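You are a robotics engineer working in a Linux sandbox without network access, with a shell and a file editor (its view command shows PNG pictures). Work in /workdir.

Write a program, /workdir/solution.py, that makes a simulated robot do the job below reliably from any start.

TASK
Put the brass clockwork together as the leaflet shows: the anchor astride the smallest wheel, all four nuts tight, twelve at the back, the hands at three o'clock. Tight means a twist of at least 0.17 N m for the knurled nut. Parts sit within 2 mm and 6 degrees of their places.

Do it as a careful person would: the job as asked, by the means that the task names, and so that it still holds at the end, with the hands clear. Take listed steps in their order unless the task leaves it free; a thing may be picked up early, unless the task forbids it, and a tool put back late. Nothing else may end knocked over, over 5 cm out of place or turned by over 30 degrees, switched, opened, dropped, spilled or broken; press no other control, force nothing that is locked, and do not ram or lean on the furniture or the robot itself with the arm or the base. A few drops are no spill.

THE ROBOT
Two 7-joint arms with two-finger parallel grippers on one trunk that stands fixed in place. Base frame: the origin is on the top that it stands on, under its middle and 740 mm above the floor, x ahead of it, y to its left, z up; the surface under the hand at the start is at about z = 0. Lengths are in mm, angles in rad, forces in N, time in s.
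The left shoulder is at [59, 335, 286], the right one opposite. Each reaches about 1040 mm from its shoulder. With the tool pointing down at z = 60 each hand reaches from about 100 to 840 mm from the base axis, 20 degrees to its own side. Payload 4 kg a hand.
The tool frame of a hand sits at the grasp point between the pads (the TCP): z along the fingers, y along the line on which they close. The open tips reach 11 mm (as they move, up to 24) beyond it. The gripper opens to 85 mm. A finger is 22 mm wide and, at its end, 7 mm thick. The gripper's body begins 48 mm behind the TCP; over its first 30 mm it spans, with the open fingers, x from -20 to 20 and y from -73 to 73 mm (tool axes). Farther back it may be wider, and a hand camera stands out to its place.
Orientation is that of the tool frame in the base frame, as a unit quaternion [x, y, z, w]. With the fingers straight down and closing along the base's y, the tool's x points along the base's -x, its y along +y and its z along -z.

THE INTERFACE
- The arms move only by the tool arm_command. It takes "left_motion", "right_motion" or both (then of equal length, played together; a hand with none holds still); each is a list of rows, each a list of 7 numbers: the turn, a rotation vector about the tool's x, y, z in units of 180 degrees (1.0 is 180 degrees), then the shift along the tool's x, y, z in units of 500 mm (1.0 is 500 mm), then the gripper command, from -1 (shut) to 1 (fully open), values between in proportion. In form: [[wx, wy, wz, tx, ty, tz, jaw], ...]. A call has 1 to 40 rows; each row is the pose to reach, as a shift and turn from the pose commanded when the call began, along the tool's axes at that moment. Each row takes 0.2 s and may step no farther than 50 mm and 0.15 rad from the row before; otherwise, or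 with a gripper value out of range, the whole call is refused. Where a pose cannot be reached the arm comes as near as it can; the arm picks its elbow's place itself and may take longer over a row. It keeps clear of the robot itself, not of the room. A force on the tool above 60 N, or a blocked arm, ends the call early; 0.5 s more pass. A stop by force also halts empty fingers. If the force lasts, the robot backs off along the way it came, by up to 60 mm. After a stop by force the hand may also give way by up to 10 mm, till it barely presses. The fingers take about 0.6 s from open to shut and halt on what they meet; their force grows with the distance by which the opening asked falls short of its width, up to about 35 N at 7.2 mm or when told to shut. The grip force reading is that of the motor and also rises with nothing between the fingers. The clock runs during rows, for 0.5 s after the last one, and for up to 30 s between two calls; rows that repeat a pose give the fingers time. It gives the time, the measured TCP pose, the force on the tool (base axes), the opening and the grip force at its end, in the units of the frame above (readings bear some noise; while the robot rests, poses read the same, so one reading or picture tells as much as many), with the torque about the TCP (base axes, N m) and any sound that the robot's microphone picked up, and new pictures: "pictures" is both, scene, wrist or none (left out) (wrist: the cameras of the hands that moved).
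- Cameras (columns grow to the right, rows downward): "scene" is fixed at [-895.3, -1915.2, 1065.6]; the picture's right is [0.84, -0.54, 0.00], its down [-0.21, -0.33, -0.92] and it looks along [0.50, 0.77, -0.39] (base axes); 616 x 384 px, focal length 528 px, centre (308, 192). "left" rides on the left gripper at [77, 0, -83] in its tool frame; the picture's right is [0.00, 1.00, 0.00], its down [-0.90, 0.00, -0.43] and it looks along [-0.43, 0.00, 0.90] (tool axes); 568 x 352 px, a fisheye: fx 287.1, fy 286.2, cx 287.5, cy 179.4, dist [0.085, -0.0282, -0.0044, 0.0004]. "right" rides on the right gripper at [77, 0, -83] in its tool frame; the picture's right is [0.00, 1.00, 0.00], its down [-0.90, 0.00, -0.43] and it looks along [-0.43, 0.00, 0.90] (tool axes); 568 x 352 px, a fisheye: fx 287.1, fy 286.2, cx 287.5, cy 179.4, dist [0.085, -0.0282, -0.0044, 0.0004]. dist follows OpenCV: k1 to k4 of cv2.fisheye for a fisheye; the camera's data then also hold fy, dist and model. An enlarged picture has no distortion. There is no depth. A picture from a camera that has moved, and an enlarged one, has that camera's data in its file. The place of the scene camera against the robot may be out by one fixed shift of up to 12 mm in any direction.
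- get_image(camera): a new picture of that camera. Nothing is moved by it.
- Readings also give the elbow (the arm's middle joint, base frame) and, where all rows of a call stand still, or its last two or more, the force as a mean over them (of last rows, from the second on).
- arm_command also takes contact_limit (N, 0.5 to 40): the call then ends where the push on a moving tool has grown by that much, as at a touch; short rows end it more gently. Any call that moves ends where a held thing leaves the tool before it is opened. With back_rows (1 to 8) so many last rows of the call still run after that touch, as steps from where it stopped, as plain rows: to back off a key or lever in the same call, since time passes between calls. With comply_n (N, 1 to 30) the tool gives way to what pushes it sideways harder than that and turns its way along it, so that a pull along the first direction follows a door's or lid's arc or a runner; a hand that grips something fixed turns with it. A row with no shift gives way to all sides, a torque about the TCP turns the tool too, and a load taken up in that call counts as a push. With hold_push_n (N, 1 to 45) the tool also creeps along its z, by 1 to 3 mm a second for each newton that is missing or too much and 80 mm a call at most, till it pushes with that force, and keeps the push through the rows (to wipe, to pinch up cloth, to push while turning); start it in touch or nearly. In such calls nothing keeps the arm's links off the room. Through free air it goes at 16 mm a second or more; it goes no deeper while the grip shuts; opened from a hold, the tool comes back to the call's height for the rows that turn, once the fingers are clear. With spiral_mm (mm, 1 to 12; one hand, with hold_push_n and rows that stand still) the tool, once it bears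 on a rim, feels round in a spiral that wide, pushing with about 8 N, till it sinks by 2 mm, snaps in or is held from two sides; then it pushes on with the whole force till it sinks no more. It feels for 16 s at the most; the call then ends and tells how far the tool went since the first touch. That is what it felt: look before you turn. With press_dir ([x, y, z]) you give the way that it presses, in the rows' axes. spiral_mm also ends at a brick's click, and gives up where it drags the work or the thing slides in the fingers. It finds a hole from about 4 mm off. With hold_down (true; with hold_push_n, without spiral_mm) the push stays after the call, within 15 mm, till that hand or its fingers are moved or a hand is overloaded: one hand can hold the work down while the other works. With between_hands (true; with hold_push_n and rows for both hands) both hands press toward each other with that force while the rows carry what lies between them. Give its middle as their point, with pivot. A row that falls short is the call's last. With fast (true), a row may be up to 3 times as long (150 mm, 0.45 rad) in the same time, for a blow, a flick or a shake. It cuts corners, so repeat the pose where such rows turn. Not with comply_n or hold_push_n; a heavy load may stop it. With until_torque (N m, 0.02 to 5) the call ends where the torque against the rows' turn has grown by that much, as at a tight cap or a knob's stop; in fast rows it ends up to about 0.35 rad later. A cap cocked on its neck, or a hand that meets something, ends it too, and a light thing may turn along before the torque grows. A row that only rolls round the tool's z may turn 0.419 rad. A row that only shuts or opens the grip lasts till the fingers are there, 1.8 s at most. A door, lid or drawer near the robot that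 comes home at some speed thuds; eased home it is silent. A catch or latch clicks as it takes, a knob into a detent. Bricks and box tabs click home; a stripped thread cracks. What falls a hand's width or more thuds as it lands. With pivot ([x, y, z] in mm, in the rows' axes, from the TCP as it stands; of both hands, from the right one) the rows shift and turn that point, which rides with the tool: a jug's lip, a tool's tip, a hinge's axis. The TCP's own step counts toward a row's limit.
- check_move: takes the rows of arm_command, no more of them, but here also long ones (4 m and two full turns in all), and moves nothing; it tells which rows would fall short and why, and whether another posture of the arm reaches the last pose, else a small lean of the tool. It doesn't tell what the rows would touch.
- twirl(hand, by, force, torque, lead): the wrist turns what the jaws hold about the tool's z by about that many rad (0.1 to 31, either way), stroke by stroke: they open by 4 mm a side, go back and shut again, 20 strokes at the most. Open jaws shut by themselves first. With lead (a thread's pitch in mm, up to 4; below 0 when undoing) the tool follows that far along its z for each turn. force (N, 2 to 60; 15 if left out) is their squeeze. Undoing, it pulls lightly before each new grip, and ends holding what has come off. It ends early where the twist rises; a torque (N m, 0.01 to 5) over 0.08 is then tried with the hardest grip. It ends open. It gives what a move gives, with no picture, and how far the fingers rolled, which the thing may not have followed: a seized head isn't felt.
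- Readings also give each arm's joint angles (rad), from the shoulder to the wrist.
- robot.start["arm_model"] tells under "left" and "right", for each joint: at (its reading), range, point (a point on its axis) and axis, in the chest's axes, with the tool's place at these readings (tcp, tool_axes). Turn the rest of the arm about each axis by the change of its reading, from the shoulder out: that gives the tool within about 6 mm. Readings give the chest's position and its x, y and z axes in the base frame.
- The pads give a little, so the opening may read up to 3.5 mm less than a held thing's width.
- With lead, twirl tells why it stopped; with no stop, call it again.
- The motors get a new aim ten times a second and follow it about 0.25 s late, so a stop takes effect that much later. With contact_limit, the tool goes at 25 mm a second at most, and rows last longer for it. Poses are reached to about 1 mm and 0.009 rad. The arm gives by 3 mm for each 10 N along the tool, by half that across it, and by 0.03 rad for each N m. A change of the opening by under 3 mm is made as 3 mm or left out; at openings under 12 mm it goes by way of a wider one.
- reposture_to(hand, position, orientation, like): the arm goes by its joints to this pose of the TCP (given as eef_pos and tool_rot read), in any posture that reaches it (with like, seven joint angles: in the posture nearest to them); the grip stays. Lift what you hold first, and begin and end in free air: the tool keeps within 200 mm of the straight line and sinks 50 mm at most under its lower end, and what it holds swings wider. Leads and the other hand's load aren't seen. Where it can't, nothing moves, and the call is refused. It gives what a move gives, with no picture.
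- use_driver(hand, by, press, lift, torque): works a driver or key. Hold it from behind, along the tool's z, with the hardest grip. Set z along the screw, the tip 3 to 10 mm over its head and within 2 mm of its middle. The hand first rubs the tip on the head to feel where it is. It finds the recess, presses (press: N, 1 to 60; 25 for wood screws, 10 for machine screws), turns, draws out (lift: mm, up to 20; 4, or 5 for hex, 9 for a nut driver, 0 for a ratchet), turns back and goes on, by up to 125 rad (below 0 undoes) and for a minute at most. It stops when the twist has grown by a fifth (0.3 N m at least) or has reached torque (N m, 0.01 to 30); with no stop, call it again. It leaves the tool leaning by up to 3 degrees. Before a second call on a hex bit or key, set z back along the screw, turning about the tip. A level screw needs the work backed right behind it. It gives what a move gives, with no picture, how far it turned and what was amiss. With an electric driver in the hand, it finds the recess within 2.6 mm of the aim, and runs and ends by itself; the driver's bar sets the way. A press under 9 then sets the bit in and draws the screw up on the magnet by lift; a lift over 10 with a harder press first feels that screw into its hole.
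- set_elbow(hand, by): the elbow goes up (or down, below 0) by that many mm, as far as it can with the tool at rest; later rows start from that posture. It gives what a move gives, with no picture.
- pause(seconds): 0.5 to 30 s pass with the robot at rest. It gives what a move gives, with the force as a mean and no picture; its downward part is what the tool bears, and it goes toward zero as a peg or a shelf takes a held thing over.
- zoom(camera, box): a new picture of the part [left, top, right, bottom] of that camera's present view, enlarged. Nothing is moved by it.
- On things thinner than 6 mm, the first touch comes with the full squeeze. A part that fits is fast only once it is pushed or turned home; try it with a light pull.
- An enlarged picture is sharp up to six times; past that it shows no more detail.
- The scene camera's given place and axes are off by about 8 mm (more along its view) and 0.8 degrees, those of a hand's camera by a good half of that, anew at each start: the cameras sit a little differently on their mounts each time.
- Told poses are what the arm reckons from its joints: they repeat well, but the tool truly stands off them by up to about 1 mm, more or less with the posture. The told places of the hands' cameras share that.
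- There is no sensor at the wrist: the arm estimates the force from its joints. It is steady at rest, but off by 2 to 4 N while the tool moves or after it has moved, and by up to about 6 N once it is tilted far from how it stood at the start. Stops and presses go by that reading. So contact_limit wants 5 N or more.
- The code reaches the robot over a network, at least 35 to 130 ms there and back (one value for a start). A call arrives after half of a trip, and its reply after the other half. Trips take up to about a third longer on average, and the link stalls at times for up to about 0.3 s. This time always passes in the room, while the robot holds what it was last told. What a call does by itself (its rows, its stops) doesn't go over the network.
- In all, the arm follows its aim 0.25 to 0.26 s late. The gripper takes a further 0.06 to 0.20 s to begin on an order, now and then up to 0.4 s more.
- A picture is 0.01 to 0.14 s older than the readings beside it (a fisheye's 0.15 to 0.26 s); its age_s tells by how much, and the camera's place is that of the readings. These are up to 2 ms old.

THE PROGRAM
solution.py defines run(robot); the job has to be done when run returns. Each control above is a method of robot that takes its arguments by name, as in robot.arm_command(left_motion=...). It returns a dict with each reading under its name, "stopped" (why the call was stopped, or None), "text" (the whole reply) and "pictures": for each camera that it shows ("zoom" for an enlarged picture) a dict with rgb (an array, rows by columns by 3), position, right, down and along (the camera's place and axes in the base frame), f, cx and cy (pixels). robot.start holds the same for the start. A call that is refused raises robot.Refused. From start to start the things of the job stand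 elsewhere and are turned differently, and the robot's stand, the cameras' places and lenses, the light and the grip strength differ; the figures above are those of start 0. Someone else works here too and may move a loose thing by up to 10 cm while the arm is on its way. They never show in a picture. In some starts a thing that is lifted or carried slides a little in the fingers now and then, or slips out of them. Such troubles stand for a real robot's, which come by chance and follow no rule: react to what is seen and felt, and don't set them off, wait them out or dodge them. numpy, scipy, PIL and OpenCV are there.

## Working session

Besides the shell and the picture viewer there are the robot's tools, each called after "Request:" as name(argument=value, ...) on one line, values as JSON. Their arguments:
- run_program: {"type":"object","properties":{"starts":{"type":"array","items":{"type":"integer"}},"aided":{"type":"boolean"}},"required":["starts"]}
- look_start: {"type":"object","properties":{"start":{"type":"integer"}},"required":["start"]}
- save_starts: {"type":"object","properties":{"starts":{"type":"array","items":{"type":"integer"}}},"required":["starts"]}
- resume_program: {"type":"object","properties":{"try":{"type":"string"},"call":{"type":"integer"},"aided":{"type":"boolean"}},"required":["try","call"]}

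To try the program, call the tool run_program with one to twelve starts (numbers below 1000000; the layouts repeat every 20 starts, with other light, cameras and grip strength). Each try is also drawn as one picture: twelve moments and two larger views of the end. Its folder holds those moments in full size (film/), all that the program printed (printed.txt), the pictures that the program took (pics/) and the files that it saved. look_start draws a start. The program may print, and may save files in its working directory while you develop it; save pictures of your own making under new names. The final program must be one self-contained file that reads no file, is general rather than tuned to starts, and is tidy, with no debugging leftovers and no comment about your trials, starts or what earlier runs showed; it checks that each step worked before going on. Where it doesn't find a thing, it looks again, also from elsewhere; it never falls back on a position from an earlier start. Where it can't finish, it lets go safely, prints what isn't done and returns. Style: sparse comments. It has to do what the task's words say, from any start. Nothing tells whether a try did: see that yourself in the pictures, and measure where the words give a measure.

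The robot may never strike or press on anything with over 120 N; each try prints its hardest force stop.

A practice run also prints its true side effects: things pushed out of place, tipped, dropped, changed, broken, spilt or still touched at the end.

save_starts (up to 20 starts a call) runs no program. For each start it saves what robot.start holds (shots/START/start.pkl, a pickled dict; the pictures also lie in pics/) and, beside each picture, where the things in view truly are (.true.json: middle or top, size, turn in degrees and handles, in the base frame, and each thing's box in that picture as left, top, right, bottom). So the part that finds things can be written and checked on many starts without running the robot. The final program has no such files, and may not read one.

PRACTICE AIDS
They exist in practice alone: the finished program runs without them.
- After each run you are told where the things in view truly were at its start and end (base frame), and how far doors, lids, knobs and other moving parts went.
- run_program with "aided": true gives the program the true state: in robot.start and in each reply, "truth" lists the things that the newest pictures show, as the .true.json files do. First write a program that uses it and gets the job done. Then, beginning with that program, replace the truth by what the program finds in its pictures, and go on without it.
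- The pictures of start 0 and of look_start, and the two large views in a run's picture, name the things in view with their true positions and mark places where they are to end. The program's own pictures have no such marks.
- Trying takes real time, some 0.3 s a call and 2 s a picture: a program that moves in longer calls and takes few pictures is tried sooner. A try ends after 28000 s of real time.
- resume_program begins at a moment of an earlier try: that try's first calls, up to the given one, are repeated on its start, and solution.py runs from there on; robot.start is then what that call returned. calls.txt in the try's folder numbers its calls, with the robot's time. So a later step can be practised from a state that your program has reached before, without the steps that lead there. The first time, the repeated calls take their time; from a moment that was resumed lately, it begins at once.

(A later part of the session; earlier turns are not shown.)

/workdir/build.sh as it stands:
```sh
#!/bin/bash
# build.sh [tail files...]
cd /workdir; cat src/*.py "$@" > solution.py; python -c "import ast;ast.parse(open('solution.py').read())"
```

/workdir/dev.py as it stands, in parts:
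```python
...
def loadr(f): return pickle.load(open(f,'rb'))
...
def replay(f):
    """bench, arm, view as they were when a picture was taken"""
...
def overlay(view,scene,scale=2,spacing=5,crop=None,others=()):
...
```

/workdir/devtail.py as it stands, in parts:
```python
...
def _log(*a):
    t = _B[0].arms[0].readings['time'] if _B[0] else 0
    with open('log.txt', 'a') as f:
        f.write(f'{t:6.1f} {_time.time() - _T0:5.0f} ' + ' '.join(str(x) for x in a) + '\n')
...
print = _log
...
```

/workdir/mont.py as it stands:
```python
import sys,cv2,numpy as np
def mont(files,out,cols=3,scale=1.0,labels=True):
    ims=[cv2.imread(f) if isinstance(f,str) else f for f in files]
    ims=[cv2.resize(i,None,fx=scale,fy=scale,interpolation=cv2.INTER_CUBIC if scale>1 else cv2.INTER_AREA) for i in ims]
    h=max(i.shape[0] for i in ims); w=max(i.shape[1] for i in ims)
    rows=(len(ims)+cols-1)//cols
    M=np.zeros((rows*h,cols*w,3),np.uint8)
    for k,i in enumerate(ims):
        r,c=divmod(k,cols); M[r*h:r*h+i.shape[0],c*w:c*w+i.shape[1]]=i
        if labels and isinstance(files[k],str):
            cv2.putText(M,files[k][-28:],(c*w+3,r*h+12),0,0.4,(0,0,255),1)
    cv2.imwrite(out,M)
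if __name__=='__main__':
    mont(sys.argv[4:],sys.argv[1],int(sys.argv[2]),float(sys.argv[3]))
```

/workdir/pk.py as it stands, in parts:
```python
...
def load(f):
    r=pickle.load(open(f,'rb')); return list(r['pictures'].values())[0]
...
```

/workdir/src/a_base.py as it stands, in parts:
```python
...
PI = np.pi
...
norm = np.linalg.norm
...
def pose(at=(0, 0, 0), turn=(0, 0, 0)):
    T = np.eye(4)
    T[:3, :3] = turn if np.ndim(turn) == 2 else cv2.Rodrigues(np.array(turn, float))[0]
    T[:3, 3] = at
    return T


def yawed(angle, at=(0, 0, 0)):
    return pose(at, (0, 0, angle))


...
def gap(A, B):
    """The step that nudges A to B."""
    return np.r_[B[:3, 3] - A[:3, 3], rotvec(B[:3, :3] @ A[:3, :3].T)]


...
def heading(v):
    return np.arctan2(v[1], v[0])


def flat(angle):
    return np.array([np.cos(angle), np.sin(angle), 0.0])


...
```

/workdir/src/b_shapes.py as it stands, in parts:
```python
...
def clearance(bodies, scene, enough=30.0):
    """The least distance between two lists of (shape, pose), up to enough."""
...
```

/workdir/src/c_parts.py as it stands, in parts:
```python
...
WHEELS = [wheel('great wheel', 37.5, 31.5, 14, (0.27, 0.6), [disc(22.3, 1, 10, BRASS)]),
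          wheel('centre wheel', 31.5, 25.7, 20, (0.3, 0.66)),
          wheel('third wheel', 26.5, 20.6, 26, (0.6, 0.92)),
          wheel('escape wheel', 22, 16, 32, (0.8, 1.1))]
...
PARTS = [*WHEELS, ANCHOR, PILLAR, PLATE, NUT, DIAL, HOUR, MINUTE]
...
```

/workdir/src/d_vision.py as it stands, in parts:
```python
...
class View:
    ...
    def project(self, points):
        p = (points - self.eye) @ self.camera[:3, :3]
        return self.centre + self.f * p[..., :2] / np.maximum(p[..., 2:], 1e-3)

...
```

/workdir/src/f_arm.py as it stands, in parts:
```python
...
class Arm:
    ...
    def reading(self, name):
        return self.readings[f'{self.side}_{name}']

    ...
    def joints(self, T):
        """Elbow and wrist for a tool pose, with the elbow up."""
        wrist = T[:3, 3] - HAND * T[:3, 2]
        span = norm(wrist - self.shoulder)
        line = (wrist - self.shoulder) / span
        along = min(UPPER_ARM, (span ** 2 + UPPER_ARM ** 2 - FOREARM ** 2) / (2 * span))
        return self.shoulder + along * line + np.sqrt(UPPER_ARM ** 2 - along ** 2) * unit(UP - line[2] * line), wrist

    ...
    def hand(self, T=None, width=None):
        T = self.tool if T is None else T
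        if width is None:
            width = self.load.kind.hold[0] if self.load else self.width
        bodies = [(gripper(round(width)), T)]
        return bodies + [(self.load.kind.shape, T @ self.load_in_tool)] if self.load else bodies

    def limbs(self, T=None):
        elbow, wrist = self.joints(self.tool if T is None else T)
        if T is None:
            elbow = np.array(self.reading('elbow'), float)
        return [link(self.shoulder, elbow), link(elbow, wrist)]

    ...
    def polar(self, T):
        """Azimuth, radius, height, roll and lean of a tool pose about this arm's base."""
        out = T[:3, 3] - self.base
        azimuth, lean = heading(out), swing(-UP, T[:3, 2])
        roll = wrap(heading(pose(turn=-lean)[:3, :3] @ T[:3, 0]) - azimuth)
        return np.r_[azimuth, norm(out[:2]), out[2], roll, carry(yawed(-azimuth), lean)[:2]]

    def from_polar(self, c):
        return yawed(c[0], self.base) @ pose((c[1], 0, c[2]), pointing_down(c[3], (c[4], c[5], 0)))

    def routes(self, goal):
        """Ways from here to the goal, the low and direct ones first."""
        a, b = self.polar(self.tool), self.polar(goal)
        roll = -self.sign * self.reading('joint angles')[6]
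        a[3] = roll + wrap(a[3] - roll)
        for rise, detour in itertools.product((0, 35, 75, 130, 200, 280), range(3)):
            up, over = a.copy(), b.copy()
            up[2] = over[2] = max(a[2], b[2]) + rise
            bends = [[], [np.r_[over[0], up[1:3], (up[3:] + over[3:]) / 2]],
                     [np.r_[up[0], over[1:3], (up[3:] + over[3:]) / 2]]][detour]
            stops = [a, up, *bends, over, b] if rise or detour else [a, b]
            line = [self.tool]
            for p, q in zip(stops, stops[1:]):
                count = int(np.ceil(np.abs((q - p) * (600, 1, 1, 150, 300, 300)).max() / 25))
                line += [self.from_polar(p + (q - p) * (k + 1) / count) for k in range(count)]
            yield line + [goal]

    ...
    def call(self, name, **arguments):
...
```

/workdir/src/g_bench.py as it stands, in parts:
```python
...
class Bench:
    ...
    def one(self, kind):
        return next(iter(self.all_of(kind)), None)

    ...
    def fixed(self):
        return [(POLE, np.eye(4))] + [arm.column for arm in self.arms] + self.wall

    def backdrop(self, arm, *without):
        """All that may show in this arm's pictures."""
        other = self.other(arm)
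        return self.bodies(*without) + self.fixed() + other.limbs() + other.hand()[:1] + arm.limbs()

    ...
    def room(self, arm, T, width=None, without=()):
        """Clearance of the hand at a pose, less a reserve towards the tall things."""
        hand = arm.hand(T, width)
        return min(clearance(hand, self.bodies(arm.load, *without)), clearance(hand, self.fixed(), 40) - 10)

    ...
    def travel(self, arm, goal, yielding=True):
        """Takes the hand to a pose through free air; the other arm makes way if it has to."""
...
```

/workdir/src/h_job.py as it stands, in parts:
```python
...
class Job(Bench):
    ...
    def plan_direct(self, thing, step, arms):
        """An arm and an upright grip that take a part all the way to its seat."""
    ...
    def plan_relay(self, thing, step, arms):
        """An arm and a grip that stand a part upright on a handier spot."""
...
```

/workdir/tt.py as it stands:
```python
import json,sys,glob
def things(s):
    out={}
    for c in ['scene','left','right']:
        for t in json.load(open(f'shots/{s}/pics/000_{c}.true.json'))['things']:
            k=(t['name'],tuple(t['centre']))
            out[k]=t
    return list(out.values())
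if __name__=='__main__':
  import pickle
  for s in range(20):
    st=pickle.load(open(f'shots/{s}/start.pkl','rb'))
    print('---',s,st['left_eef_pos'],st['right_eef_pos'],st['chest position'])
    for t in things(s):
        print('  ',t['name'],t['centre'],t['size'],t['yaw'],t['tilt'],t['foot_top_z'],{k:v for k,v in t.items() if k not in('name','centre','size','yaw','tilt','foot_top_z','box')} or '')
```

```bash
cd /workdir && cat runs/012_start23/log.txt | cut -c1-230
```

```text
   0.0     1    [v001 get_bearings left]
   0.0     2    [v002 get_bearings right]
   0.0     3    [v003 get_bearings left]
   0.0     3    [v004 get_bearings right]
   4.8     7    [v005 calibrate left]
   8.9    10    [v006 calibrate left]
  12.4    12    [v007 calibrate left]
  16.1    15    [v008 calibrate left]
  20.4    18    [v009 calibrate left]
  23.0    20    [v010 calibrate left]
  23.0    20 left [ 1.11 -2.21  1.47  0.15 -0.78  0.07] 1.2208840323831034
  30.5    25    [v011 calibrate right]
  34.5    27    [v012 calibrate right]
  38.0    30    [v013 calibrate right]
  41.7    32    [v014 calibrate right]
  46.0    35    [v015 calibrate right]
  48.6    37    [v016 calibrate right]
  48.6    38 right [-2.53 -2.57 -7.31 13.77 -4.72  2.95] 1.8271378457954994
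  51.0    39 viewpoint given up: the arm fell short
  52.0    39 viewpoint given up: the arm fell short
  54.0    41 viewpoint given up: no free way for the right arm
  58.5    44    [v017 survey left]
  64.0    49    [v018 survey left]
  70.3    54 viewpoint given up: the arm fell short
  71.2    54 viewpoint given up: the arm fell short
  72.1    55 viewpoint given up: the arm fell short
  77.5    59    [v019 survey right]
  81.4    62    [v020 survey right]
  81.4    62   block         [319.9  -0.2  45.6] yaw -90 tilt 0 score 0.70
  81.4    62   tray          [304.4 234.   14. ] yaw 5 tilt 0 score 0.85
  81.4    62   pillar        [168.6 -51.3  25.5] yaw 0 tilt 0 score 0.79
  81.4    62   great wheel   [349.8 184.   33. ] yaw 35 tilt 0 score 0.78
  81.4    62   third wheel   [160.8  64.8  23.8] yaw 35 tilt 0 score 0.76
  81.4    62   escape wheel  [248.7 242.8  32.7] yaw 35 tilt 0 score 0.72
  81.4    62   anchor        [187.4 418.   25. ] yaw 113 tilt 0 score 0.68
  81.4    62   dial          [504.1  11.5   6.5] yaw 3 tilt 0 score 0.87
  81.4    62   pillar        [461.1 -81.2  25.5] yaw -0 tilt 0 score 0.82
  81.4    62   centre wheel  [512.5 252.2  23.2] yaw 9 tilt 0 score 0.76
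  81.4    62   hour hand     [445.  155.3   5. ] yaw 103 tilt 0 score 0.68
  81.4    62   minute hand   [488.5 221.9   5. ] yaw -77 tilt 0 score 0.70
  81.4    62   nut           [ 212.  -283.5    6. ] yaw -0 tilt 0 score 0.89
  81.4    62   pillar        [ 221.6 -157.8   25.5] yaw 0 tilt 0 score 0.87
  81.4    62   nut           [ 156.8 -355.2    6. ] yaw 0 tilt 0 score 0.86
  81.4    62   nut           [ 287.6 -160.6    6. ] yaw 0 tilt 0 score 0.84
  81.4    62   nut           [ 349.5 -128.8    6. ] yaw -0 tilt 0 score 0.83
  81.4    62   pillar        [ 285.9 -285.4   25.5] yaw 1 tilt 0 score 0.82
  81.4    62   front plate   [ 476.4 -215.5   27.6] yaw 82 tilt 0 score 0.87
  81.4    62 == checkpoint 0 after call 44
  84.7    65    [v021 fetch left]
  84.7    66    [v022 look_at left]
  84.7    66 great wheel: share 0.88 moved [-1.58 -0.53  1.69  0.25  7.22  1.46]
  87.8    68    [v023 look_at left]
  87.8    69 great wheel: share 0.84 moved [ 0.03  0.04 -0.28 -1.61 -0.97 -0.14]
 101.8    76 gripped 10.4 30.2 [0.3, -1.4, 0.9] [-0.1  -0.28 -0.15  0.    0.    0.  ]
 107.0    83    [v024 look_at left]
 107.0    83 great wheel: share 0.77 moved [ 0.58  0.42  0.02 -5.7  -0.96 -0.49]
 107.0    84    [v025 sight_seat left]
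 107.0    84 block: share 0.93 moved [ 1.54  0.6   0.09  0.41 -0.24  4.23]
 107.0    85    [v026 sight_seat left]
 107.0    85 guide: share 0.88 moved [-0.04  0.14  0.01 -0.   -0.   -0.09]
 118.7    96 lowered stopped in row 23 (left hand): the force on the tool changed by as much as was asked; the commanded pose now lies on the row's line, as far along as the tool got [ 0.35  0.15  1.4   0.   -0.    0.  ] [-0.1, -3
 122.1   100    [v027 look_at left]
 122.1   100 great wheel: share 0.78 moved [-0.19  0.08  0.01 -5.49 -3.83  1.86]
 122.1   101    [v028 sight_seat left]
 122.1   101 block: share 0.93 moved [-0.05  0.18  0.35  0.43 -0.17 -0.97]
 122.1   102    [v029 sight_seat left]
 122.1   102 guide: share 0.69 moved [-0.06  0.01  0.01 -0.   -0.    0.04]
 133.9   114 lowered stopped in row 24 (left hand): the force on the tool changed by as much as was asked; the commanded pose now lies on the row's line, as far along as the tool got [-0.69 -0.01  1.15  0.    0.   -0.  ] [-0.1, -0
 137.0   117    [v030 look_at left]
 137.0   117 great wheel: share 0.80 moved [-0.22  0.09  0.61 -1.9  -1.74 -3.01]
 137.0   117 confirm True [-0.22  0.09  0.61 -0.   -0.   -0.  ]
 137.0   117 == checkpoint 1 after call 82
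 140.0   119    [v031 fetch left]
 140.0   120    [v032 look_at left]
 140.0   121 centre wheel: share 0.79 moved [-0.1  -0.72  3.31  3.76  7.91  0.7 ]
 142.6   123    [v033 look_at left]
 142.6   123 centre wheel: share 0.67 moved [ 0.33 -0.59  1.09 -6.44 -3.54 -0.94]
 156.7   132 gripped 11.7 29.6 [-1.1, -1.8, 0.3] [-0.06  0.52  0.83  0.    0.01 -0.  ]
 166.6   144    [v034 look_at left]
 166.6   145 centre wheel: share 0.55 moved [-0.73  0.92 -2.14 -3.76 -8.34 -7.25]
 166.6   146    [v035 sight_seat left]
 166.6   146 block: share 0.83 moved [-0.3   0.12 -0.04  0.17 -0.38  1.04]
 166.6   147    [v036 sight_seat left]
 166.6   147 guide: share 0.75 moved [ 0.06 -0.03  0.02 -0.   -0.   -0.  ]
 178.9   160 lowered stopped in row 24 (left hand): the force on the tool changed by as much as was asked; the commanded pose now lies on the row's line, as far along as the tool got [-0.27  0.21  0.39 -0.01  0.   -0.  ] [-0.6, -2
 182.1   163    [v037 look_at left]
 182.1   163 centre wheel: share 0.53 moved [ -0.21  -0.24  -0.3   -3.41  -3.25 -19.59]
 182.1   163 confirm True [-0.21 -0.24 -0.3  -0.   -0.   -0.02]
 182.1   163 == checkpoint 2 after call 111
 185.2   165    [v038 fetch left]
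 185.2   167    [v039 look_at left]
 185.2   167 third wheel: share 0.74 moved [-0.09  1.72  3.35 17.69 -9.81 -0.43]
 187.8   169    [v040 look_at left]
 187.8   169 third wheel: share 0.54 moved [ -0.78  -0.69   0.07 -10.65  10.16  -0.23]
 201.6   178 gripped 10.4 29.3 [-0.8, -3.7, -1.2] [ 0.5  -0.29  0.33 -0.    0.01 -0.  ]
 207.0   185    [v041 look_at left]
 207.0   185 third wheel: share 0.53 moved [  0.59   0.77  -0.84   6.41  -7.24 -24.59]
 207.0   186    [v042 sight_seat left]
 207.0   186 block: share 0.81 moved [-0.56  0.24  0.24 -0.24 -0.23  2.49]
 207.0   187    [v043 sight_seat left]
 207.0   187 guide: share 0.79 moved [ 0.09  0.1   0.01 -0.   -0.    0.12]
 218.6   199 lowered stopped in row 23 (left hand): the force on the tool changed by as much as was asked; the commanded pose now lies on the row's line, as far along as the tool got [-0.09 -0.12  0.74 -0.    0.   -0.  ] [0.2, -2.
 221.9   202    [v044 look_at left]
 221.9   202 third wheel: share 0.56 moved [ 0.09 -0.14  0.13 -4.72 -0.03  4.61]
 221.9   202 confirm True [ 0.09 -0.14  0.13 -0.   -0.    0.  ]
 221.9   202 == checkpoint 3 after call 139
 234.7   209    [v045 fetch right]
 234.7   211    [v046 look_at right]
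 234.7   211 escape wheel: share 0.84 moved [-1.11 -0.75  1.44  2.84 -5.96  0.83]
 238.8   213    [v047 look_at right]
 238.8   214 escape wheel: share 0.57 moved [ 0.23 -0.12  1.74 -3.72 -3.92  1.05]
 253.3   222 gripped 12.0 29.7 [-1.2, -0.4, 1.4] [-0.51 -0.58 -0.29 -0.   -0.01 -0.  ]
 257.7   226 Traceback (most recent call last):
  File "solution.py", line 1577, in run
    b.assemble(step)
    ~~~~~~~~~~^^^^^^
  File "solution.py", line 1494, in assemble
    self.insert(arm, step)
    ~~~~~~~~~~~^^^^^^^^^^^
  File "solution.py", line 1460, in insert
    self.stand_off(arm, seat @ inv(arm.load_in_tool), [(-back, 0, -rise), (0, back, -rise), (0, -back, -rise),
    ~~~~~~~~~~~~~~^^^^^^^^^^^^^^^^^^^^^^^^^^^^^^^^^^^^^^^^^^^^^^^^^^^^^^^^^^^^^^^^^^^^^^^^^^^^^^^^^^^^^^^^^^^^
                                                       (0, 0, -rise - 30)])
                                                       ^^^^^^^^^^^^^^^^^^^^
  File "solution.py", line 1315, in stand_off
    return self.travel(arm, P)
           ~~~~~~~~~~~^^^^^^^^
  File "solution.py", line 972, in travel
    raise Setback(f'no free way for the {arm.side} arm')
<run_path>.Setback: no free way for the right arm
```

View /workdir/runs/012_start23/film.png

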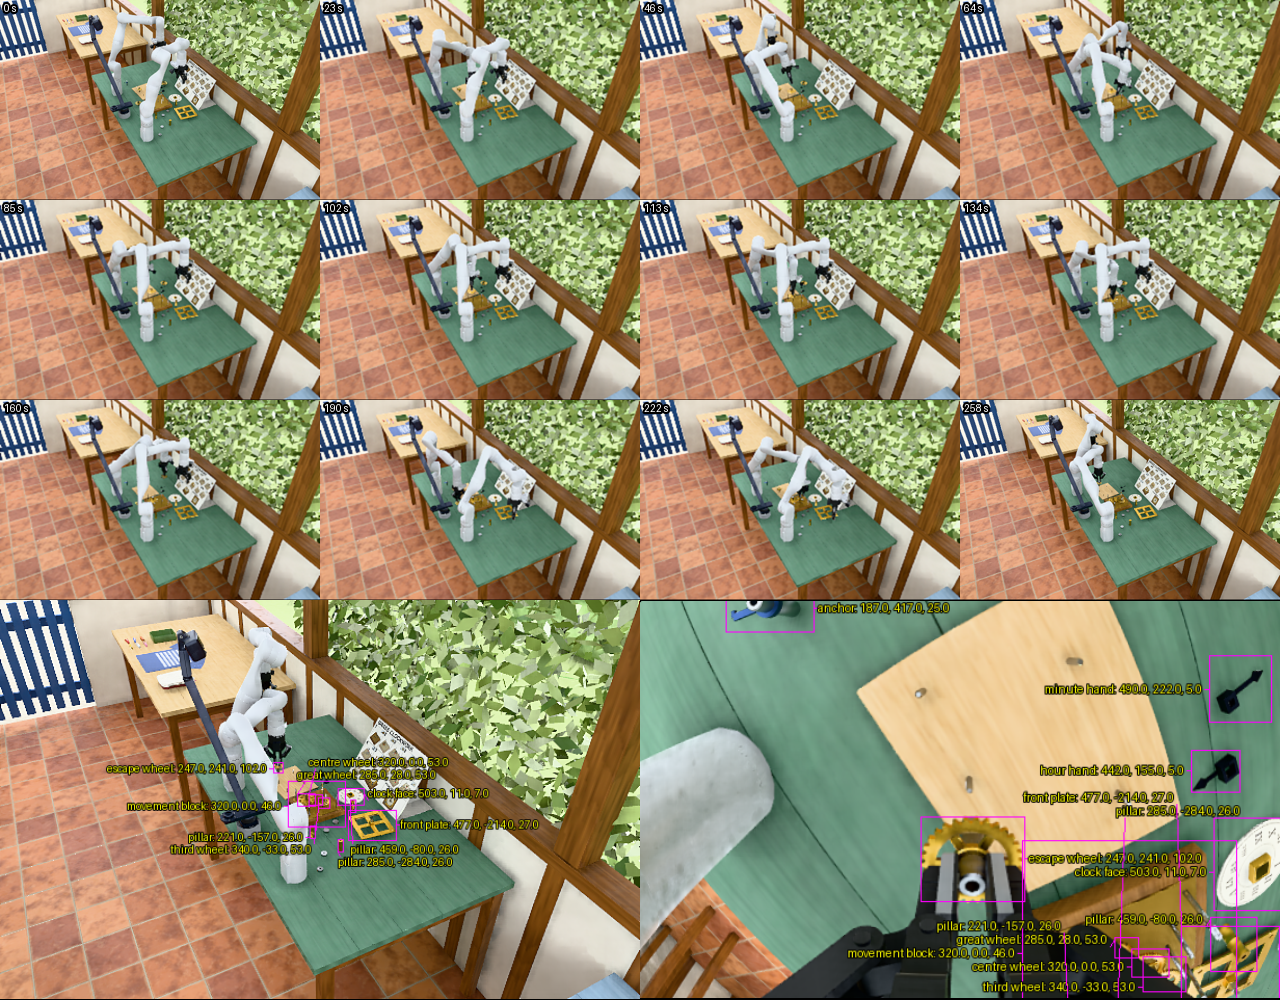

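```bash
cd /workdir && sed -n 18,42p runs/012_start23/calls.txt | cut -c1-260; cat > t1.py <<'E'
from dev import *
R='runs/012_start23/'
ims=[]
for n in (23,24,26,30,34,41,44,47):
    b,arm,v=replay(R+f'v{n:03d}.pkl')
    th=min([t for t in b.things if t.kind in PARTS],key=lambda t:norm(v.project(t.middle)-284))
    ims.append(overlay(v,[th.body],1,others=b.backdrop(arm,th)))
mont(ims,'v/a.png',4,0.8)
E
python t1.py
```

```text
18 30.5 s arm_command
19 30.6 s zoom
20 34.5 s arm_command
21 34.6 s zoom
22 38.0 s arm_command
23 38.1 s zoom
24 41.7 s arm_command
25 41.8 s zoom
26 46.0 s arm_command
27 46.0 s zoom
28 48.6 s arm_command
29 48.7 s zoom
30 51.0 s arm_command
31 52.0 s arm_command
32 54.0 s arm_command
33 58.5 s arm_command
34 58.6 s zoom
35 64.0 s arm_command
36 64.0 s zoom
37 70.3 s arm_command
38 71.2 s arm_command
39 72.1 s arm_command
40 76.7 s arm_command
41 77.5 s arm_command
42 77.6 s zoom
```

View /workdir/v/a.png

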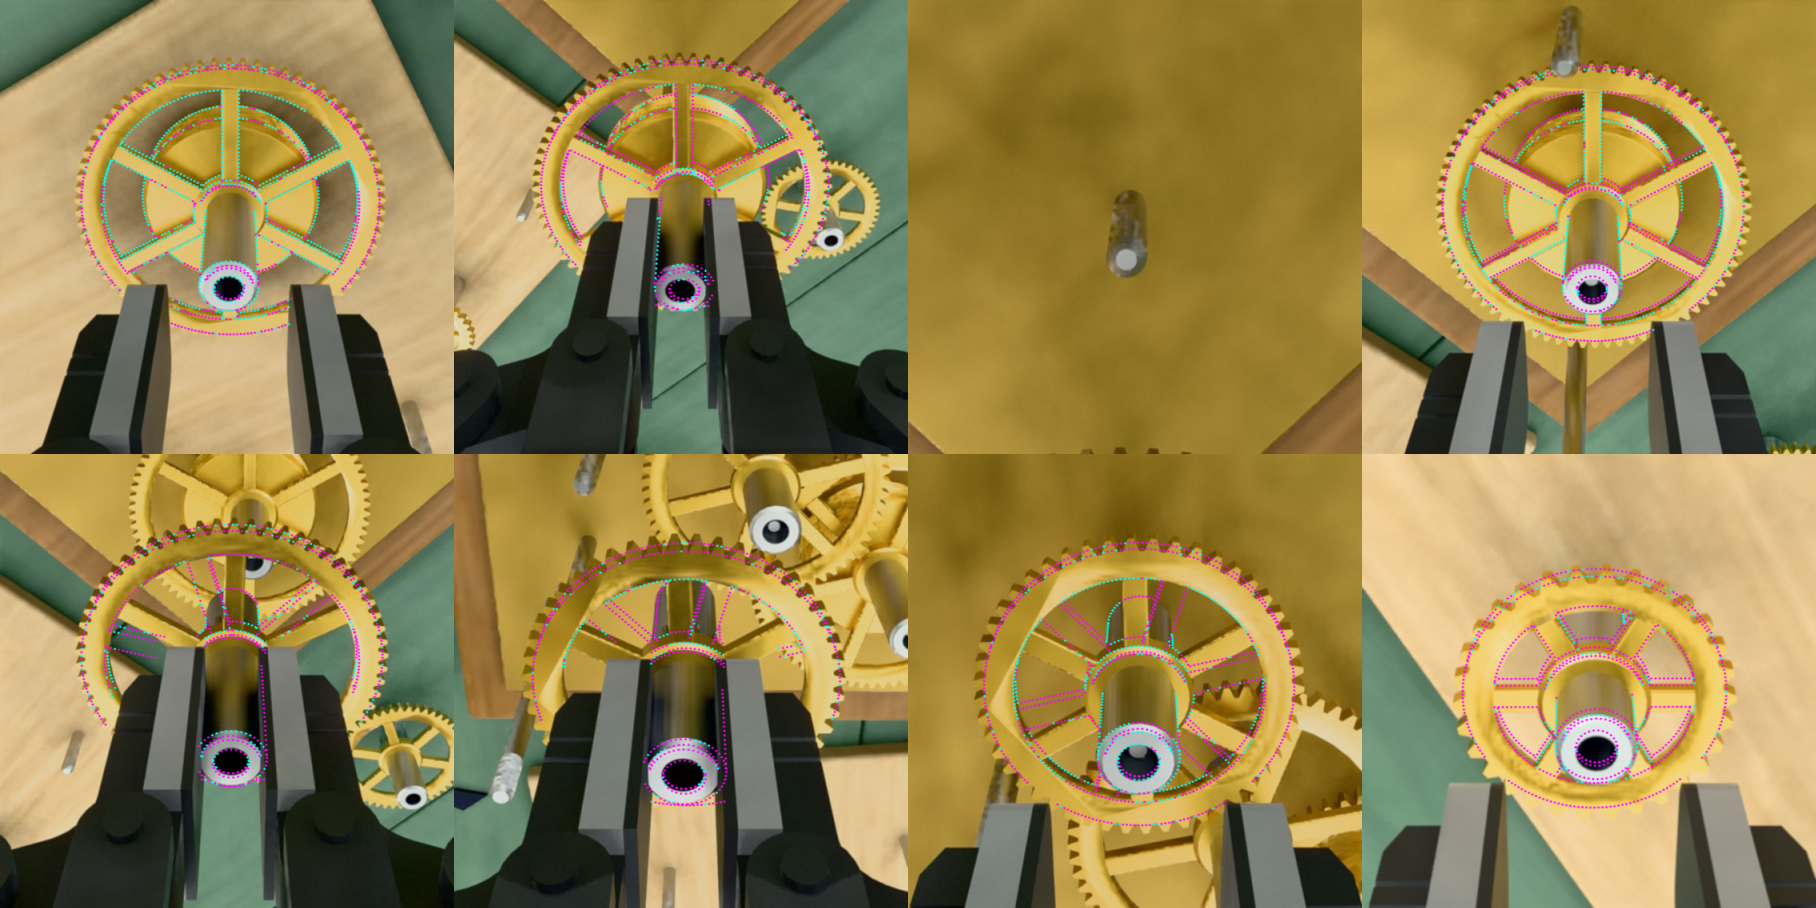

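```bash
cd /workdir && cat >> devtail.py <<'E'
_send = Arm.send
def _s(self, poses, **options):
    start = self.tool
    stop = _send(self, poses, **options)
    if stop and 'contact_limit' not in options:
        _log('   !!', self.side, stop, '| from', self.polar(start), 'to', self.polar(poses[-1]), 'got', self.polar(self.tool), 'joints', self.reading('joint angles'), 'elbow', self.reading('elbow'),
             'model elbow', self.joints(self.tool)[0].round(), self.readings['text'][:200].replace('\n', ' '))
    return stop
Arm.send = _s
E
cat > t2.py <<'E'
from dev import *
R='runs/012_start23/'
b,arm,v=replay(R+'v047.pkl')
L,Rr=b.arms
print(L.polar(L.tool),L.reading('elbow'),Rr.polar(Rr.tool),Rr.reading('elbow'),Rr.joints(Rr.tool), Rr.reading('joint angles'))
th=b.one(WHEELS[3]); step=b.steps[3]
print(b.plan_direct(th,step,[L]), b.plan_direct(th,step,[Rr])[0], b.plan_relay(th,step,[L])[0])
print(clearance(L.hand()+L.limbs(),Rr.hand()+Rr.limbs(),200))
print(b.room(Rr,Rr.tool), clearance(Rr.hand(),b.fixed(),100))
E
python t2.py; python - <<'E'
import pickle
s=pickle.load(open('/workdir/shots/3/start.pkl','rb'))
import numpy as np
for k,v in s['arm_model']['right'].items(): print(k,np.round(v,2).tolist())
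E
```

```text
[  0.7  339.89 300.7    0.    -0.     0.  ] [248.9, 246.0, 653.1] [  1.26 601.79 102.9   -0.12  -0.     0.  ] [-1.0, 52.8, 449.1] (array([160.25, -22.67, 555.7 ]), array([246.89, 242.95, 412.4 ])) [-1.449, -1.159, -1.892, 1.145, -1.061, 1.475, 0.49]
(inf, None) 1.1319029289379472 0.31103339788420786
5.680303882423608
20.65001604800069 88.58145507490161
at [-0.1, 0.34, -0.76, 1.49, 0.23, 1.41, 2.48]
range [[-3.05, 3.05], [-2.2, 2.2], [-3.05, 3.05], [0.03, 2.53], [-3.05, 3.05], [-2.04, 2.04], [-3.05, 3.05]]
point [[60.0, -330.0, -128.3], [59.4, -335.3, 0.0], [128.5, -348.9, 198.4], [194.5, -351.0, 398.3], [352.2, -218.5, 365.8], [434.1, -153.5, 348.6], [433.5, -153.2, 181.1]]
axis [[0.0, 0.0, 1.0], [0.1, 0.99, 0.0], [-0.33, 0.03, -0.94], [-0.57, 0.79, 0.23], [-0.77, -0.61, 0.16], [-0.62, 0.78, 0.0], [0.0, -0.0, 1.0]]Traceback (most recent call last):
  File "<stdin>", line 4, in <module>
    return _wrapfunc(a, 'round', decimals=decimals, out=out)
    return _wrapit(obj, method, *args, **kwds)
    result = getattr(arr, method)(*args, **kwds)
numpy._core._exceptions._UFuncOutputCastingError: Cannot cast ufunc 'multiply' output from dtype('float64') to dtype('bool') with casting rule 'same_kind'
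```

```bash
cd /workdir && for d in runs/011* runs/012*; do echo $d $(stat -c %y $d/v001.pkl | cut -c12-19) $(stat -c %y $d/log.txt | cut -c12-19) $(stat -c %y $d/film.png | cut -c12-19); done; du -sh runs; df -h /workdir | tail -1; nproc; cat > t3.py <<'E'
from dev import *
R='runs/012_start23/'
last=None
for f in sorted(glob.glob(R+'v*.pkl')):
    d=loadr(f); b,arm,v=replay(f)
    e=np.array(arm.reading('elbow')); m=arm.joints(arm.tool)[0]
    print(f[-8:-4],arm.side[0],arm.polar(arm.tool),'sag %.0f off %.0f'%(m[2]-e[2],norm(m-e)),np.round(arm.reading('joint angles'),2))
E
python t3.py | awk 'NR%2==1'
```

```text
runs/011_start22 02:29:26 02:30:36 00:00:00
runs/011_start26 02:29:25 02:31:00 00:00:00
runs/011_start30 02:29:26 02:30:52 00:00:00
runs/012_start23 02:35:15 02:39:00 00:00:00
444M	runs
/dev/vda        252G  1.9G   80G   3% /
2
v001 l [ -0.16 419.97 334.    -2.98   0.     0.  ] sag 21 off 113 [-0.5   0.42 -1.01  1.44  0.36  1.48  2.64]
v003 l [ -0.16 419.97 334.    -2.98   0.     0.  ] sag 21 off 113 [-0.5   0.42 -1.01  1.44  0.36  1.48  2.64]
v005 l [ -1.03 332.42 240.9   -2.27   0.31  -0.46] sag 11 off 93 [-0.06 -0.21 -1.29  2.3   0.4   0.55  1.74]
v007 l [ -1.02 314.04 235.6   -1.08   0.31  -0.46] sag 67 off 249 [-0.27 -0.56 -1.13  2.35 -0.48  0.57  1.52]
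v009 l [ -1.06 419.26 259.2    1.36   0.25   0.04] sag 88 off 230 [-1.15 -0.74 -1.7   1.58 -0.5   1.38 -0.84]
v011 r [  1.03 328.77 240.7    2.27  -0.31  -0.46] sag 11 off 98 [-0.03 -0.22 -1.26  2.31  0.38  0.54  1.75]
v013 r [  1.   313.28 226.3    1.1   -0.3   -0.47] sag 61 off 235 [-0.28 -0.54 -1.17  2.38 -0.47  0.5   1.5 ]
v015 r [  1.04 419.71 254.8   -1.34  -0.25   0.03] sag 89 off 232 [-1.17 -0.74 -1.7   1.59 -0.51  1.37 -0.81]
v017 l [ -1.18 191.85 337.9    0.    -0.     0.  ] sag 80 off 316 [-0.53 -0.68 -0.73  1.97 -0.44  1.7   1.05]
v019 r [  1.07 156.79 338.3    0.    -0.     0.01] sag 94 off 372 [-0.72 -0.78 -0.58  2.02 -0.4   1.78  1.26]
v021 l [ -0.6  272.3  151.8    0.17   0.01   0.  ] sag 107 off 282 [-1.5  -0.74 -1.46  2.25 -0.82  1.15  0.92]
v023 l [ -0.47 323.84  95.9    0.04   0.01  -0.  ] sag 69 off 213 [-1.89 -0.69 -1.93  2.18 -0.87  0.89  0.95]
v025 l [ -0.95 329.35 159.6    0.17   0.01  -0.01] sag 44 off 175 [-1.34 -0.52 -1.9   2.08 -0.6   0.96  0.55]
v027 l [ -0.95 329.83 159.3    0.16  -0.    -0.  ] sag 47 off 181 [-1.35 -0.53 -1.88  2.08 -0.62  0.99  0.59]
v029 l [ -0.95 329.83 159.3    0.16  -0.    -0.  ] sag 47 off 181 [-1.35 -0.53 -1.88  2.08 -0.62  0.99  0.59]
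v031 l [ -0.27 408.36 141.3    0.16   0.01  -0.  ] sag 72 off 210 [-2.17 -0.73 -1.94  1.86 -0.76  1.1   0.62]
v033 l [ -0.17 460.02  87.7    0.07   0.01   0.  ] sag 79 off 210 [-2.38 -0.88 -2.06  1.74 -0.87  1.08  0.72]
v035 l [ -0.91 375.79 158.6    0.13  -0.    -0.01] sag 49 off 178 [-1.5  -0.59 -1.99  1.95 -0.64  1.03  0.59]
v037 l [ -0.9  421.5  126.4    0.13  -0.01  -0.  ] sag 59 off 188 [-1.61 -0.72 -2.07  1.84 -0.74  1.04  0.62]
v039 l [ -1.36 231.49 144.1    0.15   0.01  -0.  ] sag 18 off 116 [-0.75 -0.29 -1.83  2.37 -0.42  0.74  0.44]
v041 l [ -0.86 429.18 160.2   -0.71   0.    -0.  ] sag 35 off 146 [-1.73 -0.6  -2.22  1.77 -0.55  1.04  1.27]
v043 l [ -0.86 429.18 160.2   -0.71   0.    -0.  ] sag 35 off 146 [-1.73 -0.6  -2.22  1.77 -0.55  1.04  1.27]
v045 r [  1.2  546.15 160.5   -0.07  -0.     0.01] sag 111 off 229 [-1.41 -1.02 -1.82  1.32 -0.97  1.5   0.62]
v047 r [  1.26 601.79 102.9   -0.12  -0.     0.  ] sag 107 off 208 [-1.45 -1.16 -1.89  1.14 -1.06  1.48  0.49]
```

```bash
cd /workdir && cat > x_elbow.py <<'E'

def run(robot):
    b = Job(robot)
    def st(arm, tag):
        e=np.array(arm.reading('elbow')); m=arm.joints(arm.tool)[0]
        print(tag, arm.side[0],arm.polar(arm.tool),'sag %.0f off %.0f'%(m[2]-e[2],norm(m-e)),np.round(arm.reading('joint angles'),2))
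    def up(arm):
        T=arm.tool
        try:
            r=arm.call('set_elbow',hand=arm.side,by=150)
            print('    ', r['text'][:150].replace('\n',' | '), gap(T,arm.tool)*[1,1,1,1e3,1e3,1e3])
        except Setback as e: print(e)
        st(arm,'  up')
    for arm in b.arms: st(arm,'start'); up(arm)
    L,R=b.arms
    b.travel(R,R.from_polar([-0.7,340,300,0,0,0])); st(R,'go'); up(R)
    for c in ([-1,330,240,-2.2,0.3,-0.45],[-1,310,240,-1,0.3,-0.45],[-1.06,420,260,1.4,0.25,0],[-1.18,192,338,0,0,0],[-0.6,272,150,0.2,0,0],[0.7,340,300,0,0,0],[-0.27,410,140,2.4,0,0],[-0.9,420,140,-2.4,0,0],[1.5,300,300,0,0,0],[-1.2,600,200,0,0,0]):
        try: b.travel(L,L.from_polar(np.array(c,float)))
        except Setback as e: print(e)
        st(L,'go'); up(L)
E
./build.sh devtail.py x_elbow.py
```

```text
(no output)
```

Request:
run_program(starts=[23])

```text
start 23: the program ran to its end; ended at 79 s after 30 calls; force stops 0; side effects: none; picture: runs/013_start23/film.png
truly, at the start (base frame, mm): movement block middle [320.0, 0.0, 46.0], turned -90.0 degrees; great wheel middle [347.0, 183.0, 33.0], turned -85.0 degrees; centre wheel middle [512.0, 250.0, 25.0], turned 129.0 degrees; third wheel middle [159.0, 66.0, 25.0], turned 35.0 degrees; escape wheel middle [247.0, 242.0, 33.0], turned -85.0 degrees; anchor middle [187.0, 417.0, 25.0], turned 113.0 degrees; pillar middle [221.0, -157.0, 26.0], turned -142.0 degrees; pillar middle [166.0, -50.0, 26.0], turned 8.0 degrees; pillar middle [459.0, -80.0, 26.0], turned 168.0 degrees; pillar middle [285.0, -284.0, 26.0], turned 44.0 degrees; front plate middle [477.0, -214.0, 27.0], turned -98.0 degrees; clock face middle [503.0, 11.0, 7.0], turned -88.0 degrees; hour hand middle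 [442.0, 155.0, 5.0], turned 102.0 degrees; minute hand middle [490.0, 222.0, 5.0], turned -77.0 degrees; knurled nut middle [349.0, -129.0, 6.0], turned 99.0 degrees; knurled nut middle [287.0, -160.0, 6.0], turned 139.0 degrees
truly, at the end (base frame, mm): movement block middle [320.0, 0.0, 46.0], turned -90.0 degrees; great wheel middle [347.0, 183.0, 33.0], turned -85.0 degrees; centre wheel middle [512.0, 250.0, 25.0], turned 129.0 degrees; third wheel middle [159.0, 66.0, 25.0], turned 35.0 degrees; escape wheel middle [247.0, 242.0, 33.0], turned -85.0 degrees; anchor middle [187.0, 417.0, 25.0], turned 113.0 degrees; pillar middle [221.0, -157.0, 26.0], turned -142.0 degrees; pillar middle [166.0, -50.0, 26.0], turned 8.0 degrees; pillar middle [459.0, -80.0, 26.0], turned 168.0 degrees; pillar middle [285.0, -284.0, 26.0], turned 44.0 degrees; front plate middle [477.0, -214.0, 27.0], turned -98.0 degrees; clock face middle [503.0, 11.0, 7.0], turned -88.0 degrees; hour hand middle [442.0, 155.0, 5.0], turned 102.0 degrees; minute hand middle [490.0, 222.0, 5.0], turned -77.0 degrees; knurled nut middle [349.0, -129.0, 6.0], turned 99.0 degrees; knurled nut middle [287.0, -160.0, 6.0], turned 139.0 degrees
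```

```bash
cd /workdir && cut -c1-260 runs/013_start23/log.txt
```

```text
   0.0     0 start l [ -0.16 419.97 334.    -2.98   0.     0.  ] sag 21 off 113 [-0.5   0.42 -1.01  1.44  0.36  1.48  2.64]
   1.7     1      time: 1.7 | left_eef_pos: [474.8, 264.2, 334.1] | left_tool_rot: [-0.001, 1.0, 0.001, 0.0] | left_wrist_force: [0.0, 0.3, 0.8] | left_moment: [-0.13, -0.02, - [ 0.  -0.1  0.1  0.   0.   0. ]
   1.7     1   up l [ -0.16 419.99 334.1   -2.98   0.     0.  ] sag 5 off 54 [-0.23  0.31 -0.54  1.45  0.16  1.43  2.83]
   1.7     1 start r [  0.37 383.24 344.3    2.78   0.     0.  ] sag 7 off 68 [-0.28  0.26 -0.83  1.53  0.19  1.44  2.58]
   3.3     2      time: 3.3 | left_eef_pos: [474.8, 264.3, 334.0] | left_tool_rot: [-0.001, 1.0, 0.001, 0.0] | left_wrist_force: [0.0, 0.3, 0.7] | left_moment: [-0.13, -0.02, - [ 0.  -0.1  0.1  0.   0.   0. ]
   3.3     2   up r [  0.37 383.2  344.4    2.78   0.     0.  ] sag 2 off 32 [ 0.02  0.2  -0.42  1.54  0.08  1.42  2.69]
  11.2     6 go r [ -0.7  340.62 300.7    0.     0.    -0.  ] sag 0 off 7 [-0.4   0.09  0.33  1.79 -0.03  1.26  0.04]
  12.1     6      time: 12.1 | left_eef_pos: [474.8, 264.2, 334.0] | left_tool_rot: [-0.001, 1.0, 0.001, 0.0] | left_wrist_force: [-0.1, 0.4, 0.7] | left_moment: [-0.12, -0.03, [ 0.   0.  -0.1  0.   0.   0. ]
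  12.1     6   up r [ -0.7  340.62 300.6    0.     0.    -0.  ] sag 0 off 7 [-0.4   0.09  0.33  1.79 -0.03  1.26  0.05]
  15.2     8 go l [ -1.   330.48 240.2   -2.2    0.3   -0.45] sag 1 off 31 [ 0.33 -0.08 -0.99  2.3   0.63  0.64  1.4 ]
  16.1     9      time: 16.1 | left_eef_pos: [238.8, 52.1, 240.1] | left_tool_rot: [0.029, 0.963, -0.1, 0.249] | left_wrist_force: [1.9, -2.9, 1.2] | left_moment: [0.47, 0.33,  [ 0.1  0.1 -0.1  0.   0.   0. ]
  16.1     9   up l [ -1.   330.45 240.1   -2.2    0.3   -0.45] sag 1 off 31 [ 0.33 -0.08 -0.99  2.3   0.63  0.64  1.4 ]
  19.2    10 go l [ -1.   309.79 240.1   -1.     0.3   -0.45] sag 14 off 112 [ 0.09 -0.26 -1.08  2.34  0.27  0.56  0.6 ]
  20.4    11      time: 20.4 | left_eef_pos: [227.3, 69.2, 240.0] | left_tool_rot: [-0.522, 0.811, -0.221, 0.146] | left_wrist_force: [1.3, -3.0, -0.9] | left_moment: [0.39, 0. [ 0.1   0.   -0.1  -1.34  2.06  1.18]
  20.4    11   up l [ -1.   309.85 240.    -1.     0.3   -0.45] sag 8 off 89 [ 0.19 -0.22 -1.04  2.34  0.38  0.58  0.47]
  25.8    13 go l [ -1.06 420.   260.2    1.4    0.25   0.  ] sag 80 off 222 [-1.13 -0.7  -1.71  1.62 -0.48  1.32 -0.9 ]
  28.5    15      time: 28.5 | left_eef_pos: [265.1, -36.2, 259.7] | left_tool_rot: [0.978, 0.167, 0.119, -0.042] | left_wrist_force: [-1.7, -4.2, 0.6] | left_moment: [0.61, -0 [-0.2   0.2  -0.5   0.33 -1.96 -0.08]
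  28.5    15   up l [ -1.06 419.72 259.7    1.4    0.25  -0.  ] sag 6 off 58 [-1.62 -0.36 -2.68  1.63  0.1   1.19 -1.46]
  32.2    17 go l [ -1.18 192.09 338.6    0.01  -0.    -0.01] sag 3 off 65 [-1.32  0.32 -2.64  1.98  0.15  1.44 -0.19]
  33.1    17      time: 33.1 | left_eef_pos: [132.7, 152.2, 338.5] | left_tool_rot: [0.832, -0.554, 0.001, 0.002] | left_wrist_force: [-1.6, -4.0, -1.6] | left_moment: [0.62, - [ 0.    0.   -0.1   1.11  1.67  1.66]
  33.1    17   up l [ -1.18 192.09 338.5    0.01  -0.    -0.  ] sag 3 off 65 [-1.32  0.32 -2.64  1.98  0.15  1.44 -0.19]
  35.7    18 go l [ -0.6  271.37 149.4    0.2    0.     0.  ] sag 11 off 90 [-1.82 -0.27 -2.18  2.26 -0.32  0.75  0.26]
  37.0    19      time: 37.0 | left_eef_pos: [284.2, 176.9, 149.5] | left_tool_rot: [0.98, -0.198, -0.001, -0.001] | left_wrist_force: [-1.6, -2.7, -1.5] | left_moment: [0.33,  [ 0.  -0.2  0.1  0.   0.   0. ]
  37.0    19   up l [ -0.6  271.49 149.5    0.2    0.     0.  ] sag 5 off 62 [-2.02 -0.22 -2.44  2.26 -0.21  0.72  0.13]
  40.4    21 go l [  0.7  340.29 300.2   -0.    -0.     0.  ] sag 15 off 106 [-2.87 -0.27 -1.86  1.76 -0.26  1.32  0.38]
  41.6    22      time: 41.6 | left_eef_pos: [320.7, 548.6, 300.2] | left_tool_rot: [0.94, 0.34, -0.001, 0.001] | left_wrist_force: [-1.4, -2.2, 2.6] | left_moment: [0.33, -0.0 [ 0.  -0.1  0.   0.   0.   0. ]
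  41.6    22   up l [  0.7  340.22 300.2   -0.    -0.     0.  ] sag 8 off 79 [-2.98 -0.21 -2.05  1.76 -0.19  1.3   0.29]
  45.2    23 go l [ -0.27 411.19 138.5    2.4    0.    -0.  ] sag 110 off 261 [-2.11 -0.86 -1.76  1.86 -0.91  1.24 -1.49]
  48.0    25      time: 48.0 | left_eef_pos: [456.6, 222.1, 138.5] | left_tool_rot: [0.484, 0.875, 0.003, 0.0] | left_wrist_force: [-0.8, -1.7, 2.1] | left_moment: [0.3, -0.06, [-0.1   0.3   0.    2.72  0.78  0.01]
  48.0    25   up l [ -0.27 411.02 138.5    2.4    0.01  -0.  ] sag 4 off 48 [-2.71 -0.46 -2.84  1.88 -0.18  0.83 -2.17]
  58.6    30 go l [ -0.9  420.09 139.6   -2.4   -0.     0.  ] sag 7 off 66 [-2.   -0.5  -2.72  1.84 -0.26  0.87  2.71]
  59.9    31      time: 59.9 | left_eef_pos: [321.6, 1.5, 139.7] | left_tool_rot: [0.079, 0.997, 0.001, -0.002] | left_wrist_force: [0.7, -2.0, 0.7] | left_moment: [0.33, 0.04, [ 0.    0.2   0.1   1.99 -0.16 -0.  ]
  59.9    31   up l [ -0.9  419.94 139.7   -2.4   -0.     0.  ] sag 2 off 31 [-2.18 -0.47 -2.97  1.84 -0.11  0.84  2.56]
  67.3    35    !! left the arm fell short | from [ -0.9  419.94 139.7   -2.4   -0.     0.  ] to [  1.5 300.  300.    0.    0.    0. ] got [  1.05 322.83 271.5   -0.45   0.    -0.01] joints [-3.065, -0.464, -1.501, 1.876, -0.483, 1.321, 1.101] elbow [252.9, 30
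  67.3    35 the arm fell short
  67.3    35 go l [  1.05 322.83 271.5   -0.45   0.    -0.01] sag 47 off 191 [-3.06 -0.46 -1.5   1.88 -0.48  1.32  1.1 ]
  68.2    35      time: 68.2 | left_eef_pos: [222.4, 609.1, 271.3] | left_tool_rot: [0.956, 0.293, 0.003, -0.004] | left_wrist_force: [-0.1, -1.7, 0.2] | left_moment: [0.3, -0. [ 0.5 -0.2 -0.2  0.   0.   0. ]
  68.2    35   up l [  1.04 322.91 271.3   -0.45   0.    -0.01] sag 39 off 174 [-3.06 -0.42 -1.55  1.88 -0.44  1.29  1.05]
  76.9    39 go l [ -1.2 599.7 200.5  -0.   -0.    0. ] sag 47 off 134 [-1.61 -0.91 -2.21  1.02 -0.7   1.49  0.43]
  79.2    40      time: 79.2 | left_eef_pos: [276.6, -229.1, 200.5] | left_tool_rot: [0.824, -0.566, -0.002, 0.001] | left_wrist_force: [-1.3, -3.5, -0.8] | left_moment: [0.51, [0.2 0.2 0.  0.  0.  0. ]
  79.2    40   up l [ -1.2  599.59 200.5   -0.    -0.     0.  ] sag 2 off 31 [-1.9  -0.78 -2.96  1.03 -0.14  1.34  0.13]
```

```bash
cd /workdir && cat > x_elbow.py <<'E'

def posture(self, T):
    elbow, wrist = self.joints(T)
    azimuth = heading(wrist - self.shoulder)
    upper, fore = (np.arctan2(v @ flat(azimuth), v[2]) for v in (elbow - self.shoulder, wrist - elbow))
    R = (yawed(azimuth) @ pose(turn=(0, fore, 0)))[:3, :3].T @ T[:3, :3] @ yawed(PI)[:3, :3]
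    a, b, c = Rotation.from_matrix(R).as_euler('ZYZ')
    return np.array([azimuth, upper, 0, fore - upper, -a, b, -c])

def run(robot):
    b = Job(robot)
    def st(arm, tag):
        e=np.array(arm.reading('elbow')); m=arm.joints(arm.tool)[0]
        print(tag, arm.side[0],arm.polar(arm.tool),'sag %.0f off %.0f'%(m[2]-e[2],norm(m-e)),np.round(arm.reading('joint angles'),2), posture(arm,arm.tool))
    def go(arm,T):
        try:
            r=arm.call('reposture_to',hand=arm.side,position=T[:3,3].tolist(),orientation=Rotation.from_matrix(T[:3,:3]).as_quat().tolist(),like=posture(arm,T).tolist())
            print('    ', r['stopped'], [l for l in r['text'].split('\n') if not l.startswith(('left','right','chest','time'))], gap(T,arm.tool)*[1,1,1,1e3,1e3,1e3])
        except Setback as e: print(e)
        st(arm,'  go')
    L,R=b.arms
    for arm in b.arms: st(arm,'start')
    go(R,R.from_polar([-0.7,340,300,0,0,0]))
    for c in ([-1,330,240,-2.2,0.3,-0.45],[-1,310,240,-1,0.3,-0.45],[-1.06,420,260,1.4,0.25,0],[-1.18,192,338,0,0,0],[-0.6,272,150,0.2,0,0],[0.7,340,300,0,0,0],[-0.27,410,140,2.4,0,0],[-0.9,420,140,-2.4,0,0],[-0.9,420,140,2.9,0,0],[-0.92,425,140,2.9,0,0],[1.5,300,300,0,0,0],[-1.2,600,200,0,0,0],[0,300,200,0,0,0],[-1.2,600,200,0,0,0],[-1.2,260,120,0,0,0],[-1.57,560,300,0,0,0],[-0.5,400,200,0,0,0]):
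        go(L,L.from_polar(np.array(c,float)))
E
./build.sh devtail.py x_elbow.py
```

```text
(no output)
```

Request:
run_program(starts=[23])

```text
start 23: the program ran to its end; ended at 107 s after 18 calls; force stops 0; side effects: none; picture: runs/014_start23/film.png
truly, at the start (base frame, mm): movement block middle [320.0, 0.0, 46.0], turned -90.0 degrees; great wheel middle [347.0, 183.0, 33.0], turned -85.0 degrees; centre wheel middle [512.0, 250.0, 25.0], turned 129.0 degrees; third wheel middle [159.0, 66.0, 25.0], turned 35.0 degrees; escape wheel middle [247.0, 242.0, 33.0], turned -85.0 degrees; anchor middle [187.0, 417.0, 25.0], turned 113.0 degrees; pillar middle [221.0, -157.0, 26.0], turned -142.0 degrees; pillar middle [166.0, -50.0, 26.0], turned 8.0 degrees; pillar middle [459.0, -80.0, 26.0], turned 168.0 degrees; pillar middle [285.0, -284.0, 26.0], turned 44.0 degrees; front plate middle [477.0, -214.0, 27.0], turned -98.0 degrees; clock face middle [503.0, 11.0, 7.0], turned -88.0 degrees; hour hand middle [442.0, 155.0, 5.0], turned 102.0 degrees; minute hand middle [490.0, 222.0, 5.0], turned -77.0 degrees; knurled nut middle [349.0, -129.0, 6.0], turned 99.0 degrees; knurled nut middle [287.0, -160.0, 6.0], turned 139.0 degrees
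truly, at the end (base frame, mm): movement block middle [320.0, 0.0, 46.0], turned -90.0 degrees; great wheel middle [347.0, 183.0, 33.0], turned -85.0 degrees; centre wheel middle [512.0, 250.0, 25.0], turned 129.0 degrees; third wheel middle [159.0, 66.0, 25.0], turned 35.0 degrees; escape wheel middle [247.0, 242.0, 33.0], turned -85.0 degrees; anchor middle [187.0, 417.0, 25.0], turned 113.0 degrees; pillar middle [221.0, -157.0, 26.0], turned -142.0 degrees; pillar middle [166.0, -50.0, 26.0], turned 8.0 degrees; pillar middle [459.0, -80.0, 26.0], turned 168.0 degrees; pillar middle [285.0, -284.0, 26.0], turned 44.0 degrees; front plate middle [477.0, -214.0, 27.0], turned -98.0 degrees; clock face middle [503.0, 11.0, 7.0], turned -88.0 degrees; hour hand middle [442.0, 155.0, 5.0], turned 102.0 degrees; minute hand middle [490.0, 222.0, 5.0], turned -77.0 degrees; knurled nut middle [349.0, -129.0, 6.0], turned 99.0 degrees; knurled nut middle [287.0, -160.0, 6.0], turned 139.0 degrees
```

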